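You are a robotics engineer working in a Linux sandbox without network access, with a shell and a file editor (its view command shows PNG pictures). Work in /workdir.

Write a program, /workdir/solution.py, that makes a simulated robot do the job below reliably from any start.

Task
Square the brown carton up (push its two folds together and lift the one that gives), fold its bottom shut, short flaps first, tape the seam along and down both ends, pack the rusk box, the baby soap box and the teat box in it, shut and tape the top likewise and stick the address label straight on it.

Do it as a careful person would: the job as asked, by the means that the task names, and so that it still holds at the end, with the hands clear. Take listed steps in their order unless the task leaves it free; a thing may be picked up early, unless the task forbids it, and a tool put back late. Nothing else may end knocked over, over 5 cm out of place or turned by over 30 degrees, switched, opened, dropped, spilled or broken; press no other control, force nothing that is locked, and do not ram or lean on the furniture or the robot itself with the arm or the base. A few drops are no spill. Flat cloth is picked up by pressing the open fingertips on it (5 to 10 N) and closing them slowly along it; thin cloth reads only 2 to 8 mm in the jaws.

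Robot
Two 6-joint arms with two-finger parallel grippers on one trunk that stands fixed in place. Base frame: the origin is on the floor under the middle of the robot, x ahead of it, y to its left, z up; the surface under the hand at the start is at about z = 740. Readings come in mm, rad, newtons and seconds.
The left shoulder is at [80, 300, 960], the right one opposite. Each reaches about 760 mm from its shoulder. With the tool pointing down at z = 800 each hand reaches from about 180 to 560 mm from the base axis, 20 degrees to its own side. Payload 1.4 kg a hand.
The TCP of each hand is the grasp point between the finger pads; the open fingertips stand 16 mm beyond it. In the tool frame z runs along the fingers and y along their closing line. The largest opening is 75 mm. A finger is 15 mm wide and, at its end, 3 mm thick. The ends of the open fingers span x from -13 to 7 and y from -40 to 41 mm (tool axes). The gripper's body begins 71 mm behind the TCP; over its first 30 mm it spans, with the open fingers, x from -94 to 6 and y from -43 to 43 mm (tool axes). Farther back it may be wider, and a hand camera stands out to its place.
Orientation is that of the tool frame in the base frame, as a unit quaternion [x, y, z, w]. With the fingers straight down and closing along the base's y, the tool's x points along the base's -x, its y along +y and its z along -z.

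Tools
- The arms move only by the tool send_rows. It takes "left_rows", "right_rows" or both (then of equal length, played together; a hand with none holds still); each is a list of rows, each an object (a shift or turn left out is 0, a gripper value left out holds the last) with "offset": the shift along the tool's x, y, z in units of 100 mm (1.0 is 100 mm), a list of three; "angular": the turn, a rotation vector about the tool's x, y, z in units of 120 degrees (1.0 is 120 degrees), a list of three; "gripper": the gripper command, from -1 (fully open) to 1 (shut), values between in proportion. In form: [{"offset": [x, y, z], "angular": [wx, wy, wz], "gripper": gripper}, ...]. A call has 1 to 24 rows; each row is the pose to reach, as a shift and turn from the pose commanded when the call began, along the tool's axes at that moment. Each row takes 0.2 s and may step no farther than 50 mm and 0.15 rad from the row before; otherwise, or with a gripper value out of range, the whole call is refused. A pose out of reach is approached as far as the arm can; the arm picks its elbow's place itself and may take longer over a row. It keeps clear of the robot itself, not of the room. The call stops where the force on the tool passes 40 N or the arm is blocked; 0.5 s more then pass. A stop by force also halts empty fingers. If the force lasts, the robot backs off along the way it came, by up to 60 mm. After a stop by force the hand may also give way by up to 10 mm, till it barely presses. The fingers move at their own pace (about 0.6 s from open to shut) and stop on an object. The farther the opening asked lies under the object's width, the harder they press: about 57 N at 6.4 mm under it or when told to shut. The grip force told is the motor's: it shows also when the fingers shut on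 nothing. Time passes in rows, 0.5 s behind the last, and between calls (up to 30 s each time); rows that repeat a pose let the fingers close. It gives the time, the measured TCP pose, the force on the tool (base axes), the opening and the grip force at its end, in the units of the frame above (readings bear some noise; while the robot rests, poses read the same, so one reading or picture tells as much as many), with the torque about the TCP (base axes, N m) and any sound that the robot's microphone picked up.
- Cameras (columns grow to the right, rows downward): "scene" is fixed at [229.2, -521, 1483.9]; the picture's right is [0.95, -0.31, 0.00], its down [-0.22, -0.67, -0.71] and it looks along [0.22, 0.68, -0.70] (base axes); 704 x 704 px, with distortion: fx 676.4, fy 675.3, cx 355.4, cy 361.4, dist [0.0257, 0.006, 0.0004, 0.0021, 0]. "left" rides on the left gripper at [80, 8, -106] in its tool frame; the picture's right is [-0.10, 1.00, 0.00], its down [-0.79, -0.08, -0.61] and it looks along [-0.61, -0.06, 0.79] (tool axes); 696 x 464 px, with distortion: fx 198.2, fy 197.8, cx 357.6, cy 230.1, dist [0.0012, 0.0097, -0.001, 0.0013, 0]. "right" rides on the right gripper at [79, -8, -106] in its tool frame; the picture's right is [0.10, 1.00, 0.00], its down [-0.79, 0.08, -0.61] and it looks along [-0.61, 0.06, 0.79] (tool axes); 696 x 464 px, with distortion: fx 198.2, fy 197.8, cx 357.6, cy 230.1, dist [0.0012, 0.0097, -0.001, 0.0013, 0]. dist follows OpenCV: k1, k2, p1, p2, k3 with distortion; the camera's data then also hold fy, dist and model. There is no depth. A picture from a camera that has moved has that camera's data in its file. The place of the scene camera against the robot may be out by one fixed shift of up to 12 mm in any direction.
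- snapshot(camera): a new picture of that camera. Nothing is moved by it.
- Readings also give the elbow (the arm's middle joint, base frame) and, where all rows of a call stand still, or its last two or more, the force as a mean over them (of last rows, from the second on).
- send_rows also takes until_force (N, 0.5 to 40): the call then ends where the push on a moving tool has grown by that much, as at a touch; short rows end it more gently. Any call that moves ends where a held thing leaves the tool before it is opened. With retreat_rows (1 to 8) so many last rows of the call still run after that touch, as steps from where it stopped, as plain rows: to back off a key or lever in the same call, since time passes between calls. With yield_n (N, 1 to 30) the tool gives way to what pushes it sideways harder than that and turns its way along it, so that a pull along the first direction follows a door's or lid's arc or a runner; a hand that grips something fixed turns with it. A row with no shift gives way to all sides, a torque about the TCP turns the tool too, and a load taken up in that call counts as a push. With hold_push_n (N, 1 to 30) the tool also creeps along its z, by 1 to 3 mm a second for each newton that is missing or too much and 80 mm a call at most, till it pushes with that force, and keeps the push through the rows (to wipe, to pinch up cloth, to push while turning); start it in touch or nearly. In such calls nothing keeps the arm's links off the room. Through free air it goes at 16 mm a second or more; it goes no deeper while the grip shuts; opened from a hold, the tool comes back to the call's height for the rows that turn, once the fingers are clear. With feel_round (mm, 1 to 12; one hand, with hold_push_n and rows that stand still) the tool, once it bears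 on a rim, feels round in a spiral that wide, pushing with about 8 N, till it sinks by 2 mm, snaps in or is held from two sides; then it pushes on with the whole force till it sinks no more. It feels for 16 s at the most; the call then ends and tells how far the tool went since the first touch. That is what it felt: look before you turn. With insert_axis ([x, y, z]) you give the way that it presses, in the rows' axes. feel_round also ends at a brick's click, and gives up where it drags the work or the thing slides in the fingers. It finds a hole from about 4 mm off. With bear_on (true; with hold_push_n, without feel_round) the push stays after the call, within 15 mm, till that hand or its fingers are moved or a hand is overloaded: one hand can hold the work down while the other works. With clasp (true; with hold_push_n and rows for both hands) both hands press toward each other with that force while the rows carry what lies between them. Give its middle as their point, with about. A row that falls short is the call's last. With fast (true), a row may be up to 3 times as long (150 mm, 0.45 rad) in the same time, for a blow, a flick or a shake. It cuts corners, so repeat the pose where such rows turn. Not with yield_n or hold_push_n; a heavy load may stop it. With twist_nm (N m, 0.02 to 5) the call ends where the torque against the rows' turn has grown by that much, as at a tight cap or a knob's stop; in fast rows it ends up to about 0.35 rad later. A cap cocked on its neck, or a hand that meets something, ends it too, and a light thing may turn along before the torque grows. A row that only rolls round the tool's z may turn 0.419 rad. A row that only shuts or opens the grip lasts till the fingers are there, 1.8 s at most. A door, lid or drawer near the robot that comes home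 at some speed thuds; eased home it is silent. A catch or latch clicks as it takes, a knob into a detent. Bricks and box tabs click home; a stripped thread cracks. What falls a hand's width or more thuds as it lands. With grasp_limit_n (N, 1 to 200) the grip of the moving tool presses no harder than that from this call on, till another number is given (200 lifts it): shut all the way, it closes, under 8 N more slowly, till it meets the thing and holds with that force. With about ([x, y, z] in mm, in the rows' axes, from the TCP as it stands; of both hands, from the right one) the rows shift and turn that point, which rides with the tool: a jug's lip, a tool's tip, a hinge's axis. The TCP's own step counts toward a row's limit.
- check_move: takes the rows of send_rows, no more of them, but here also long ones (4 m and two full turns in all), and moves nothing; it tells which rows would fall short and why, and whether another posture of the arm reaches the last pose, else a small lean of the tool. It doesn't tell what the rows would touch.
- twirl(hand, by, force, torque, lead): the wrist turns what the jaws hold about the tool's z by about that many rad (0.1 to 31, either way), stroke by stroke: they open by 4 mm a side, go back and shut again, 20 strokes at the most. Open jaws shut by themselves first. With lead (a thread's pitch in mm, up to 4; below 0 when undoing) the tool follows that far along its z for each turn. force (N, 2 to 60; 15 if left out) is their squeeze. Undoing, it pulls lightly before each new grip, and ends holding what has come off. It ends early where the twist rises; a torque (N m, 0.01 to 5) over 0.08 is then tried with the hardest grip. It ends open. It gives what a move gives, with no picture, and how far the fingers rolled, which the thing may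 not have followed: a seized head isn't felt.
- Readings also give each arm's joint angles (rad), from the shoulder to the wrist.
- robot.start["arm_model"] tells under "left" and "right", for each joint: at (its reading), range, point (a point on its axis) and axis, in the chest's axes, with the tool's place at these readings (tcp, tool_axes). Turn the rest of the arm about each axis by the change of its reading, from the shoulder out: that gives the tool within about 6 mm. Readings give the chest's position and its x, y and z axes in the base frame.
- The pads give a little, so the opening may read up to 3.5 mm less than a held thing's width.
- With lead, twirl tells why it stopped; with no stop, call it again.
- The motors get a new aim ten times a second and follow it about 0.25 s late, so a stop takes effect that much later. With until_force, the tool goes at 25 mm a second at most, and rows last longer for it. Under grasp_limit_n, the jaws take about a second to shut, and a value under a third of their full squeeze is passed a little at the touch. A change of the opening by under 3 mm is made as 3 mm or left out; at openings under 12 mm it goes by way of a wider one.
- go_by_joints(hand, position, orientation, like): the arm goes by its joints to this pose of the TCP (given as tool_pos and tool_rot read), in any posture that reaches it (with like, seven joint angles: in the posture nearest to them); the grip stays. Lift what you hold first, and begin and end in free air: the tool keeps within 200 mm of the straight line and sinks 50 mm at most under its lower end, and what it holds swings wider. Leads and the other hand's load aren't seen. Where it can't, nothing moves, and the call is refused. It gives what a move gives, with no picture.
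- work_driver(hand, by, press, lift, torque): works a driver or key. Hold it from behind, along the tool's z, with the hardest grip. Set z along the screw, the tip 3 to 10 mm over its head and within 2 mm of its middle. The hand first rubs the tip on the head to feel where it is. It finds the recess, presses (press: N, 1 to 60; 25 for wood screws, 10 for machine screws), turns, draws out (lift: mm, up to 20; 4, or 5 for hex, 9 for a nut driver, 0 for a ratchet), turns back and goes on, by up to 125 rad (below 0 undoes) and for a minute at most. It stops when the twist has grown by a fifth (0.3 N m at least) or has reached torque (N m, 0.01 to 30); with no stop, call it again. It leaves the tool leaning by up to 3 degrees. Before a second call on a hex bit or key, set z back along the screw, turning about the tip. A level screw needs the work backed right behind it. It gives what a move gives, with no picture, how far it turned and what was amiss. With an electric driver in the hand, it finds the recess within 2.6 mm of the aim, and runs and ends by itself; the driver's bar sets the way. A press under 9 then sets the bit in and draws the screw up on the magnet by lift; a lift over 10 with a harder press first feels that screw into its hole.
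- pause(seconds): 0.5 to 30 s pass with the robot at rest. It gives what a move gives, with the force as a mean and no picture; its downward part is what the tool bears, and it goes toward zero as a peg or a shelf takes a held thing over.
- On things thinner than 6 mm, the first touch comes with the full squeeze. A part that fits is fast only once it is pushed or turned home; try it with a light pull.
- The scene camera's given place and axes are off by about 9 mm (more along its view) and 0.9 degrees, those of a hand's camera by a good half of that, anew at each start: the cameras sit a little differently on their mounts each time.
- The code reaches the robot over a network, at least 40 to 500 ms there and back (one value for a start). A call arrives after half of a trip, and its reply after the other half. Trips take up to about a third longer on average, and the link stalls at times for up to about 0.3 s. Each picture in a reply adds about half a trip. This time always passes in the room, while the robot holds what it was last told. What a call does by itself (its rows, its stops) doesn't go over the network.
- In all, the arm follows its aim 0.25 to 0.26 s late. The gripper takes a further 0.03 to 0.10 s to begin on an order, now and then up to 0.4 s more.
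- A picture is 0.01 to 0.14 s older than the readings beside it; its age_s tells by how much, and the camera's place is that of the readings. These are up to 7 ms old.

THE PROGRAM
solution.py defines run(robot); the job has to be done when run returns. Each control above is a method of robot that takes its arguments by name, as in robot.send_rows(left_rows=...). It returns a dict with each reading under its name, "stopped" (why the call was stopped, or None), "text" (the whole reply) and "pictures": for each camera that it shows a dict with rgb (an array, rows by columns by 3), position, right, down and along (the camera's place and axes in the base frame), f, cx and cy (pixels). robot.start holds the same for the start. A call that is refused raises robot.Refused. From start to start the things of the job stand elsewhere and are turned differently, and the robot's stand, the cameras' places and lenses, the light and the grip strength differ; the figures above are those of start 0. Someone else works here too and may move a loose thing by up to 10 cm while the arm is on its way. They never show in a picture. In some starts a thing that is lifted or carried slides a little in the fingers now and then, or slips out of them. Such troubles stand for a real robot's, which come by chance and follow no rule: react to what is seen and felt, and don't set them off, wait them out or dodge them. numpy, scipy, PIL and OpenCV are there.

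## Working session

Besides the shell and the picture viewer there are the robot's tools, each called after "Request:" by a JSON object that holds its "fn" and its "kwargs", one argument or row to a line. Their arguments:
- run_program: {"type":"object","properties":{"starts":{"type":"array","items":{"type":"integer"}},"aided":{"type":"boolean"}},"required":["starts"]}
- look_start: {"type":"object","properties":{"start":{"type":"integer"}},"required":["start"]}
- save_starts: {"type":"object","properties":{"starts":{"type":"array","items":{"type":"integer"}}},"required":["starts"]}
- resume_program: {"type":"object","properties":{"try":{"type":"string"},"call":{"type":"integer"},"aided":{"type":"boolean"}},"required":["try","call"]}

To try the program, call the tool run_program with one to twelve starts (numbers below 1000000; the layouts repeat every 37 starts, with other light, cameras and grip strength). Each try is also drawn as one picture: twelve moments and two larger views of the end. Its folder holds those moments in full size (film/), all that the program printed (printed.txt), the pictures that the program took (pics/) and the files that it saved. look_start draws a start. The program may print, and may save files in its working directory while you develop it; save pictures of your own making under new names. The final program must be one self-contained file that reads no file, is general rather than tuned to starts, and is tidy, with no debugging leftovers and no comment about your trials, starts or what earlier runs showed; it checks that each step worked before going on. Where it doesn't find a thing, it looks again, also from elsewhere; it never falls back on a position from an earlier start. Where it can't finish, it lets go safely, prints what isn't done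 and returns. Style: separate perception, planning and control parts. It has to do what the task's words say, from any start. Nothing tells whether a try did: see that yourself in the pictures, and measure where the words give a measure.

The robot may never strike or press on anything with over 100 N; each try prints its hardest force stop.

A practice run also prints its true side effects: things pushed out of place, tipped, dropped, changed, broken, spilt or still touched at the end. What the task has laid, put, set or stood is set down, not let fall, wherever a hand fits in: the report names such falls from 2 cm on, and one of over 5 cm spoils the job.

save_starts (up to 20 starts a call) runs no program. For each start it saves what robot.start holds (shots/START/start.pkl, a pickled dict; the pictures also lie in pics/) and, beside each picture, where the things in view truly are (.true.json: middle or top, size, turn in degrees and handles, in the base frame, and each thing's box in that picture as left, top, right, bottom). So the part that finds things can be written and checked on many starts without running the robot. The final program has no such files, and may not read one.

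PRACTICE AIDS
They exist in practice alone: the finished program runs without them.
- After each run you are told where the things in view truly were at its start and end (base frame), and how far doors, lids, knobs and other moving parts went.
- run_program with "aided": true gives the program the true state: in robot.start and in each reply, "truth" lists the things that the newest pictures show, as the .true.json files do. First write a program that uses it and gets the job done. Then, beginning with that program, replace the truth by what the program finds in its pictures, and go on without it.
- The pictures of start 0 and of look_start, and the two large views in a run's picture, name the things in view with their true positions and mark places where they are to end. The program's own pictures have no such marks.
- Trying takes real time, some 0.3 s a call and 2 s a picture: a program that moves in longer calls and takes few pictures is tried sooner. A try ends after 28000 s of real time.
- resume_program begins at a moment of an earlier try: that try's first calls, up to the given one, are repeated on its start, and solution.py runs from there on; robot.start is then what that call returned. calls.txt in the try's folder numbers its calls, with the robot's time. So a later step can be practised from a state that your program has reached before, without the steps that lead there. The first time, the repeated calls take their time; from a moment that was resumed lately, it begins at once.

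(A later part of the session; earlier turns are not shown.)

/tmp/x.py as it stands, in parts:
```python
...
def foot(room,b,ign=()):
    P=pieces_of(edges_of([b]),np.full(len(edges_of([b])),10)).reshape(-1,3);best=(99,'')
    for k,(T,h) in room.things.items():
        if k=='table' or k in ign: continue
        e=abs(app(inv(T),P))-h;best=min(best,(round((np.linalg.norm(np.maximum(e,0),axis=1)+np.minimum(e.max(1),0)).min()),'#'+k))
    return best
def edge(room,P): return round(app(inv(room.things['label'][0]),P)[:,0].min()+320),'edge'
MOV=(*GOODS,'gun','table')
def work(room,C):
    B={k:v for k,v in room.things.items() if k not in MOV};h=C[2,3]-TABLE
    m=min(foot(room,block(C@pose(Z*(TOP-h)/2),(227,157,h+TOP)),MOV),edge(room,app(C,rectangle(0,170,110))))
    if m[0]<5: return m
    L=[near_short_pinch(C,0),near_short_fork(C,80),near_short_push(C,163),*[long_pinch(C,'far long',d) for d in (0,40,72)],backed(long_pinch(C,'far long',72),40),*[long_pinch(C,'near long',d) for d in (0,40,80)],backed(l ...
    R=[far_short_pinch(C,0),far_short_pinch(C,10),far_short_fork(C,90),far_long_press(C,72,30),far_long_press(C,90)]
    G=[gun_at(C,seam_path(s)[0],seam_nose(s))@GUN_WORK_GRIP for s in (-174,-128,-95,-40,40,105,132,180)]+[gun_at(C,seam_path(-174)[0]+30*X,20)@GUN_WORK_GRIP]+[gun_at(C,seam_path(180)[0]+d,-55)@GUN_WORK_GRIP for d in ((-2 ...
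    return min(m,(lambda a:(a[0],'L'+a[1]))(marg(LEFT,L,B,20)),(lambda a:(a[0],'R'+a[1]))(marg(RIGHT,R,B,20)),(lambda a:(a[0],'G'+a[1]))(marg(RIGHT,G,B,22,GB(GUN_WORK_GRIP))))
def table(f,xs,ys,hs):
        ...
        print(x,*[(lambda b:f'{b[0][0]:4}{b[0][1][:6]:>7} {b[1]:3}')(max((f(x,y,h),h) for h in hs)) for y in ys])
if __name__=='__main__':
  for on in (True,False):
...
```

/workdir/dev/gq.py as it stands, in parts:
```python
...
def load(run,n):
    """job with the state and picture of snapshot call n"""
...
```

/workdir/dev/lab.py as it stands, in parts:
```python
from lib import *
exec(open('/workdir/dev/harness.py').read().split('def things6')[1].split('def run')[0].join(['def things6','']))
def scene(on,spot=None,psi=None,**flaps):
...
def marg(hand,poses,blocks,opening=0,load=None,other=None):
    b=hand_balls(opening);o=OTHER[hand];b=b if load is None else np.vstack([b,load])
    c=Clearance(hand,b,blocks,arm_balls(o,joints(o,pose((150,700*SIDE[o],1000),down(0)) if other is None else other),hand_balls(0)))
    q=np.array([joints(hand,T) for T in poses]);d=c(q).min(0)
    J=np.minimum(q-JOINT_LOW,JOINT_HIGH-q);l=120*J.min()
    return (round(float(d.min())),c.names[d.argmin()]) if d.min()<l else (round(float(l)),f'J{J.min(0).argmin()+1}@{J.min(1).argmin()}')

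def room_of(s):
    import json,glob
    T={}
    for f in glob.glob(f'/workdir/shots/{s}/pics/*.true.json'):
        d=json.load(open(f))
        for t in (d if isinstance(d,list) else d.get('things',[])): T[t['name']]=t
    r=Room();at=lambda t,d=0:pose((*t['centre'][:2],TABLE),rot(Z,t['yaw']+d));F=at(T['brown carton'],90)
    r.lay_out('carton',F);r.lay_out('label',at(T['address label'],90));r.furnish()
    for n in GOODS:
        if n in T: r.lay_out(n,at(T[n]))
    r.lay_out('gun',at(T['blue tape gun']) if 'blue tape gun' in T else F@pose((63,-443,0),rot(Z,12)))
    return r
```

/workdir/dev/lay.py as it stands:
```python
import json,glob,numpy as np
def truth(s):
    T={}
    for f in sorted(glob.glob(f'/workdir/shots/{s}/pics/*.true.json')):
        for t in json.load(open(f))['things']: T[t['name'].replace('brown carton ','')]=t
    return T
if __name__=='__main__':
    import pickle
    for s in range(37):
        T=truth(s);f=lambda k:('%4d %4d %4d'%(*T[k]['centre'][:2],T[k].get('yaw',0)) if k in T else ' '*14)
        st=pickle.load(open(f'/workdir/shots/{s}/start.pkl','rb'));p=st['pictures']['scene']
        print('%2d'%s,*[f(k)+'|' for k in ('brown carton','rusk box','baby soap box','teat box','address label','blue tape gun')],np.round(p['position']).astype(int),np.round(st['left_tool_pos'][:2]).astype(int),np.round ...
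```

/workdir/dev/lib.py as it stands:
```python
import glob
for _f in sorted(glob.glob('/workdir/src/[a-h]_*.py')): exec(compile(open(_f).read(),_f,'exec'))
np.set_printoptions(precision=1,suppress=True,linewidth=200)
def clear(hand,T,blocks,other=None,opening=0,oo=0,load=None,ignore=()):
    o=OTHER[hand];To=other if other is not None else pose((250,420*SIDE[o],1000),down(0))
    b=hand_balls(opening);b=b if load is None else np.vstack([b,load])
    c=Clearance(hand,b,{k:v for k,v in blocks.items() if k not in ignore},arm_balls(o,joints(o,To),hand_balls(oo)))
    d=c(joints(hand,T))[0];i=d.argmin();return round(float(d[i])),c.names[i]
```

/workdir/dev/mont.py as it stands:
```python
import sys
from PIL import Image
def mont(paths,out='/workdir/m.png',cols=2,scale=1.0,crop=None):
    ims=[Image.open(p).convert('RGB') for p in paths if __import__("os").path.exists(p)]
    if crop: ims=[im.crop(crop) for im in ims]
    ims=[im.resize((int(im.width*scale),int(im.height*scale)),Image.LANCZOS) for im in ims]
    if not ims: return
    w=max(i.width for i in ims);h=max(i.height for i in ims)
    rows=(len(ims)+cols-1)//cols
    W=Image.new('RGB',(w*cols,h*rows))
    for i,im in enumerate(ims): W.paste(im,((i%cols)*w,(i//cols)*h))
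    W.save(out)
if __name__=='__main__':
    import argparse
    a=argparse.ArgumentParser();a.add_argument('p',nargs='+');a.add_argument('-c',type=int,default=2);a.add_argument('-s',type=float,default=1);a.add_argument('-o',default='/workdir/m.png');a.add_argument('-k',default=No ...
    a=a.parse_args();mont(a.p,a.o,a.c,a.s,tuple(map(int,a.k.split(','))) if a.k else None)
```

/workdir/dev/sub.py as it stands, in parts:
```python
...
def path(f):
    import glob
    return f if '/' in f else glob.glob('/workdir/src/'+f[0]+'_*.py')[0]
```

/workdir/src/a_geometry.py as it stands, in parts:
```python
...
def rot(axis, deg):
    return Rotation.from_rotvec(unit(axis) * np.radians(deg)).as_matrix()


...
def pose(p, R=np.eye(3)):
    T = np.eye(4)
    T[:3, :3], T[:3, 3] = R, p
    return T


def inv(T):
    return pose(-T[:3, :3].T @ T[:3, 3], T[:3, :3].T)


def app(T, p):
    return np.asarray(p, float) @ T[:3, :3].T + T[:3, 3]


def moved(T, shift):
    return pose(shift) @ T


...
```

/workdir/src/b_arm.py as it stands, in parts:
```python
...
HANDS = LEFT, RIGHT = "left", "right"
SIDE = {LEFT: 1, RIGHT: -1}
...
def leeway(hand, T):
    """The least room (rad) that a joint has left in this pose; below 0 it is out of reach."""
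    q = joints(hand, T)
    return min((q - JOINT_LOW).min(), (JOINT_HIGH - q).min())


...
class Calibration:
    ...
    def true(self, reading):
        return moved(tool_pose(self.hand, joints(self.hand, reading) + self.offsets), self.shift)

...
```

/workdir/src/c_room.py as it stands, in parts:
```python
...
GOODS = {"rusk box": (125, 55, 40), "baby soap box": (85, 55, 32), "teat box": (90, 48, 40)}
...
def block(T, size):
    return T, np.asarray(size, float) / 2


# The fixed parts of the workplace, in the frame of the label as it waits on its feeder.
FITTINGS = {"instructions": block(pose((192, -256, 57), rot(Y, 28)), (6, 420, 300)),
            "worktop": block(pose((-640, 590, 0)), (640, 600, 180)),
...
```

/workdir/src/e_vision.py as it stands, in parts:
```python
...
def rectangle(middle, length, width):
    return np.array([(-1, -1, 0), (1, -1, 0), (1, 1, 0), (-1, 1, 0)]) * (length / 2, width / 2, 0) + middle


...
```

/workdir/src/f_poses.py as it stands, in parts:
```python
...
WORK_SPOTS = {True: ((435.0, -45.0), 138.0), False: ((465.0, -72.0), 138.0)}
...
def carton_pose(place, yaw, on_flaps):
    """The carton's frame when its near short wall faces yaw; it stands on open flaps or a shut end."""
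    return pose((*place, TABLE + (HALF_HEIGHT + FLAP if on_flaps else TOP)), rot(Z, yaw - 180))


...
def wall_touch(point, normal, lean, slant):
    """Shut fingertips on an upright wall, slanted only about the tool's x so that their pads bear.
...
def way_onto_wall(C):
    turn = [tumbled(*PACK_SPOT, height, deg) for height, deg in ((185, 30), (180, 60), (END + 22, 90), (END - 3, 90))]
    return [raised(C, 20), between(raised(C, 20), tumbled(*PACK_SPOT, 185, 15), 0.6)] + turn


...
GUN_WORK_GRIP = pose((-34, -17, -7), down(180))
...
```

```bash
cd /workdir && cat > /tmp/y.py <<'E'
exec(open('/tmp/x.py').read().split("if __name__")[0].replace('    if m[0]<5: return m\n','').replace("    return min(m,(lambda","""    if ALL: return [m]+[(k,i,*v) for k,h,P,ld in (('L',LEFT,L,None),('R',RIGHT,R,None),('G',RIGHT,G,GB(GUN_WORK_GRIP))) for i,T in enumerate(P) for v in [marg(h,[T],B,20,ld)] if v[0]<12]
    return min(m,(lambda"""))
ALL=True
if __name__=='__main__':
  for s,on,x,y,h in eval(sys.argv[1]): print(s,on,x,y,h,' '.join(':'.join(map(str,v)).replace('@0','') for v in work(room_of(s),carton_pose((x,y),h,on))))
E
python3 /tmp/y.py "[(6,1,435,-45,138),(6,0,465,-72,138)]+[(1,0,x,y,h) for x,y in ((375,-110),(375,-135),(390,-145),(400,-160)) for h in (114,122,130)]+[(1,1,385,-110,122),(1,1,425,10,138),(1,1,425,10,130),(33,0,420,-160,122),(33,0,440,-55,122),(33,0,430,-75,114),(1,0,375,-20,114),(1,0,390,-40,106)]"
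```

```text
6 1 435 -45 138 67:#instructions L:0:4:J4
6 0 465 -72 138 37:#instructions L:6:10:stand G:7:3:J4 G:8:-1:instructions
1 0 375 -110 114 43:#feeder L:5:-10:J4 L:6:-23:J4 G:7:10:stand
1 0 375 -110 122 33:#feeder L:5:0:stand L:6:-7:J4 G:7:2:stand G:10:3:mast
1 0 375 -110 130 22:#feeder L:5:0:stand L:6:-7:stand L:9:9:J4 G:7:-7:stand G:8:10:instructions G:10:-20:mast
1 0 375 -135 114 53:#feeder L:5:0:J4 L:6:-11:J4 G:7:10:stand G:8:4:instructions
1 0 375 -135 122 47:#feeder L:5:0:stand L:6:-4:stand G:7:2:stand G:8:-3:instructions G:10:0:mast
1 0 375 -135 130 38:#feeder L:5:0:stand L:6:-7:stand G:7:-7:stand G:8:-2:instructions G:10:-20:mast
1 0 390 -145 114 43:#feeder L:5:6:J4 L:6:-5:J4 G:8:-1:instructions
1 0 390 -145 122 40:#feeder L:5:2:stand L:6:2:stand G:0:7:instructions G:7:5:J4 G:8:-1:instructions
1 0 390 -145 130 33:#feeder L:5:0:stand L:6:-1:stand G:0:5:instructions G:7:-10:J4 G:8:-2:instructions G:9:9:J4 G:10:-5:mast
1 0 400 -160 114 39:#feeder L:6:2:J4 G:0:-2:instructions G:8:1:instructions
1 0 400 -160 122 39:#feeder L:5:7:stand L:6:6:stand G:0:0:instructions G:7:1:J4 G:8:-2:instructions
1 0 400 -160 130 36:#feeder L:5:0:stand L:6:2:stand G:0:-3:instructions G:7:-16:J4 G:8:-1:instructions G:9:5:J4 G:10:5:mast
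1 1 385 -110 122 25:#feeder L:0:9:J4
1 1 425 10 138 18:#label
1 1 425 10 130 3:#label L:6:5:J3
33 0 420 -160 122 45:#feeder L:6:7:stand G:7:2:J4
33 0 440 -55 122 5:edge L:5:-10:J4 L:6:-24:J4
33 0 430 -75 114 8:edge L:5:-10:J4 L:6:-25:J4
1 0 375 -20 114 19:#label L:5:-54:J4 L:6:-87:J4 L:9:9:J5 R:3:2:J6 R:4:7:J6 G:7:10:stand G:10:-2:mast
1 0 390 -40 106 18:#feeder L:5:-36:J4 L:6:-60:J4 L:9:-1:J4 R:3:-10:J6 R:4:-4:J6
```

```bash
cd /workdir && cat > /tmp/a.py <<'E'
import sys,json,glob; sys.path.insert(0,'/workdir/dev')
from lab import *
o=[]
for s in range(37):
    T={}
    for f in glob.glob(f'/workdir/shots/{s}/pics/*.true.json'):
        for t in json.load(open(f))['things']: T[t['name']]=t
    t=T.get('instruction leaflet');l=T.get('address label')
    if t and l:
        L=pose(l['centre'],rot(Z,l['yaw']+90));o.append(f"{s}:{app(inv(L),t['centre']).round().astype(int).tolist()}{t['yaw']-l['yaw']:+.0f}".replace(' ',''));k=t
print(*o);print(k)
E
python3 /tmp/a.py; cat dev/cq.py | cut -c1-250 | head -12; ls runs/087_start10/v | grep -v png | head -30 | tr '\n' ' '; python3 dev/mont.py $(ls runs/081_start33/v/*.png | sort -V | head -12) -c 4 -s 0.5
```

```text
from see import *
import re,sys
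def cases(run):
    for d in sorted(glob.glob(f'/workdir/runs/{run}_start*')):
        if d.endswith('085_start20'): continue
        for l in open(d+'/log.txt'):
            m=re.match(r'@(\d+) (\w+) (\w) cart',l)
            if m and m[2]!='survey': yield os.path.basename(d),int(m[1]),m[2]+' '+m[3]
def evaluate(run='085',only=''):
    out={}
    for r,c,k in cases(run):
        if not re.search(only,k): continue
112_baby140.pkl 127_teat140.pkl 12_baby.pkl 12_baby230.pkl 12_cart.pkl 12_cart230.pkl 12_gun.pkl 12_gun230.pkl 12_labe.pkl 12_labe230.pkl 12_rusk.pkl 12_rusk230.pkl 12_teat.pkl 12_teat230.pkl 145_gun140.pkl 14_baby.pkl 14_baby230.pkl 14_cart.pkl 14_cart230.pkl 14_gun.pkl 14_gun230.pkl 14_labe.pkl 14_labe230.pkl 14_rusk.pkl 14_rusk230.pkl 14_teat.pkl 14_teat230.pkl 166_gun140.pkl 177_gun140.pkl 17_baby.pkl Traceback (most recent call last):
  File "/tmp/a.py", line 11, in <module>
    print(*o);print(k)
                    ^
NameError: name 'k' is not defined
```

View /workdir/m.png

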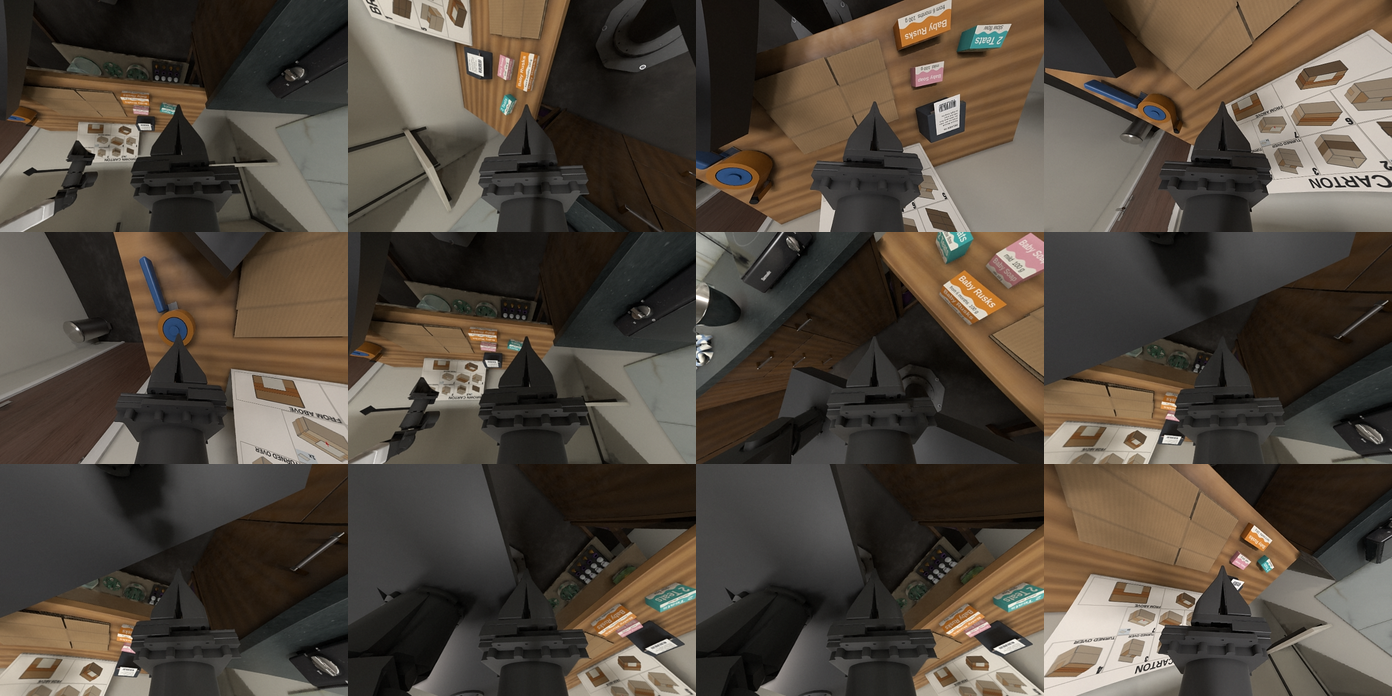

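```bash
cd /workdir && sed -i "s/t=T.get('instruction leaflet')/t=next((v for n,v in T.items() if 'leaflet' in n),None)/" /tmp/a.py && python3 /tmp/a.py; grep -n '^def ' dev/see.py | cut -c1-200; sed -n 12,17p dev/cq.py | cut -c1-250
```

```text
1:[230,-308,58]+1 15:[228,-286,58]-1 18:[218,-332,58]+1
{'name': 'carton leaflet', 'centre': [492.0, -481.0, 873.0], 'size': [420.0, 193.0, 265.0], 'yaw': -134.0, 'tilt': 0, 'foot_top_z': [740.0, 1005.0], 'box': [-58, 268, 122, 488]}
11:def eyes_at(s):
13:def pkl_view(e,f,cam=None):
18:def draw(e,v,names,col=(0,255,0),im=None,k=2,err=np.zeros(6)):
26:def save(ims,cols=2,scale=1,out='/workdir/m.png'):
30:def tpose(t): return pose(t['centre'],rot(Z,t['yaw']))
32:def miss(e,n,T):
38:def replay(run,call,name=None):
        if not re.search(only,k): continue
        e,v=replay(r,c,'carton');q,ch,_=e.match(v,*v.args)
        P=[(f[0][:11]+f[3])[:2] for f in FITS];b=int(np.argmax([f[2]-.05*(i>0) for i,f in enumerate(FITS)]))
        out.setdefault(k,[]).append((round(100*FITS[b][2]),round(100*max([0]+[f[2] for f,p in zip(FITS,P) if np.linalg.norm(p-P[b])>12]))))
    for k,v in out.items(): print(k,*[f'{a}/{b}' for a,b in v])
if __name__=='__main__': evaluate(*sys.argv[1:])
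```

```bash
cd /workdir && sed -i 's/block(pose((192, -256, 57), rot(Y, 28)), (6, 420, 300))/block(pose((194, -295, 57), rot(Y, 28)), (4, 500, 300))/' src/c_room.py && sed -i "s/for d in (0,40,72)\],backed(long_pinch(C,'far long',72),40)/for d in (0,40,64)],backed(long_pinch(C,'far long',64),36)/; s/far_long_press(C,72,30)/far_long_press(C,64,30)/; s/+30\*X,20)/+(16,0,10),20)/; s/L=\[near_short_pinch(C,0)/L=[near_short_pinch(C,-10)/" /tmp/x.py && cat > /tmp/z.py <<'E'
exec(open('/tmp/y.py').read().split("if __name__=='__main__':\n  for s")[0])
for s,on in ((1,1),(1,0),(33,1),(33,0)):
    r=room_of(s);ALL=False
    ok=lambda C:foot(r,block(C@pose(-Z*30*on),(227,157,104+60*on)),MOV)[0]>10 and edge(r,app(C,rectangle(0,170,110)))[0]>8
    R=sorted(((work(r,carton_pose((x,y),h,on))[0],x,y,h) for x in range(360,480,10) for y in range(-170,30,10) for h in range(110,147,4) if ok(carton_pose((x,y),h,on))),reverse=True);ALL=True
    for m,x,y,h in R[:3]: print(s,on,m,x,y,h,' '.join(':'.join(map(str,v)).replace('@0','') for v in work(r,carton_pose((x,y),h,on))))
E
python3 /tmp/z.py
```

```text
1 1 40 390 -140 114 40:#feeder
1 1 40 390 -150 114 46:#feeder
1 1 39 380 -170 110 62:#feeder
1 0 18 370 -150 110 65:#feeder
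1 0 17 390 -130 114 37:#feeder
1 0 16 400 -110 118 17:#feeder
33 1 44 420 -140 114 47:edge
33 1 43 410 -150 114 47:edge
33 1 42 420 -150 114 52:#feeder
33 0 24 440 -140 114 30:#feeder
33 0 24 430 -140 114 40:#feeder
33 0 23 450 -150 114 27:#feeder
```

```bash
cd /workdir && cat > /tmp/w.py <<'E'
exec(open('/tmp/y.py').read().split("if __name__=='__main__':\n  for s")[0])
def clasp(r,C,hand):
    n=SIDE[hand]*Y;B={k:v for k,v in r.things.items() if k not in (*GOODS,'gun')};way=way_onto_wall(C);o=[]
    for lean in range(-70,71,7):
        for slant in (36,45,54):
            T=inv(C)@wall_touch(app(C,-10*Z+n*78.5),C[:3,:3]@n,lean,slant)
            if leeway(hand,C@T)>-.1: o.append((*marg(hand,[C@moved(T,20*n)]+[D@T for D in way],B),lean,slant))
    return max(o,default=(-99,))
print([clasp(room_of(6),carton_pose(*WORK_SPOTS[1],1),h) for h in HANDS])
for s in (1,33):
    r=room_of(s);ALL=False;on=1
    if s==33: lib.PACK_SPOT=(380,-58),185
    ok=lambda C:foot(r,block(C@pose(-Z*30*on),(227,157,104+60*on)),MOV)[0]>12 and edge(r,app(C,rectangle(0,170,110)))[0]>3 and work(r,C)[0]>3
    R=sorted(((clasp(r,carton_pose((x,y),h,on),LEFT),x,y,h) for x in range(360,500,10) for y in range(-170,50,10) for h in range(110,147,4) if ok(carton_pose((x,y),h,on))),reverse=True);ALL=True
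    for m,x,y,h in R[:4]+[q for q in R if q[2]<-80][:2]: print(s,m,clasp(r,carton_pose((x,y),h,on),RIGHT),x,y,h,' '.join(':'.join(map(str,v)).replace('@0','') for v in work(r,carton_pose((x,y),h,on))))
E
python3 /tmp/w.py
```

```text
[(27, 'label', -49, 54), (30, 'J3@2', -70, 54)]
1 (70, 'J5@0', -56, 45) (-19, 'stand', -49, 54) 380 -160 138 40:#feeder L:0:8:J4 G:10:5:mast
1 (68, 'J5@0', -56, 45) (-19, 'stand', -49, 54) 380 -150 138 33:#feeder L:0:11:J4 G:10:5:mast
1 (65, 'label', -56, 45) (-19, 'stand', -49, 54) 380 -170 134 54:#feeder L:0:11:J4 G:10:4:mast
1 (64, 'label', -56, 45) (-12, 'stand', -63, 54) 390 -140 138 19:#feeder G:10:4:mast
1 (70, 'J5@0', -56, 45) (-19, 'stand', -49, 54) 380 -160 138 40:#feeder L:0:8:J4 G:10:5:mast
1 (68, 'J5@0', -56, 45) (-19, 'stand', -49, 54) 380 -150 138 33:#feeder L:0:11:J4 G:10:5:mast
33 (67, 'J5@0', -56, 45) (15, 'J3@0', -70, 54) 460 -100 146 21:#label L:0:10:J4
33 (67, 'J5@0', -56, 45) (10, 'J3@0', -63, 45) 450 -100 146 28:#label L:0:11:J4
33 (67, 'J5@0', -56, 45) (7, 'J4@5', -63, 54) 430 -90 146 24:edge
33 (67, 'J5@0', -56, 45) (2, 'J3@0', -63, 54) 430 -130 142 14:#label L:0:9:J4
33 (67, 'J5@0', -56, 45) (15, 'J3@0', -70, 54) 460 -100 146 21:#label L:0:10:J4
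33 (67, 'J5@0', -56, 45) (10, 'J3@0', -63, 45) 450 -100 146 28:#label L:0:11:J4
```

```bash
cd /workdir && sed -i 's/sorted(((clasp(r,carton_pose((x,y),h,on),LEFT),x,y,h)/sorted(((min([clasp(r,carton_pose((x,y),h,on),k) for k in HANDS]+[work(r,carton_pose((x,y),h,on))]),x,y,h)/; s/clasp(r,carton_pose((x,y),h,on),RIGHT),x/x/' /tmp/w.py; time python3 /tmp/w.py
```

```text
[(27, 'label', -49, 54), (30, 'J3@2', -70, 54)]
1 (19, 'LJ4@9') 440 20 138 24:#feeder
1 (18, '#feeder') 440 10 138 18:#feeder
1 (17, 'LJ3@6') 440 20 134 24:#label
1 (17, 'Ginstructions') 420 -150 118 18:#feeder
1 (17, 'Ginstructions') 420 -150 118 18:#feeder
1 (17, '#feeder') 420 -150 114 17:#feeder
33 (30, 'J4@5', -70, 45) 480 -40 138 30:edge
33 (30, 'J4@5', -70, 45) 480 -50 138 31:#label
33 (30, 'J4@5', -70, 45) 470 -50 134 31:#label
33 (29, 'RJ4@3') 480 -40 134 32:#label
33 (26, 'J4@5', -70, 54) 430 -100 118 27:#label
33 (26, 'J4@5', -70, 54) 430 -100 114 26:edge
real	4m19.515s
user	4m12.350s
sys	0m7.303s
```

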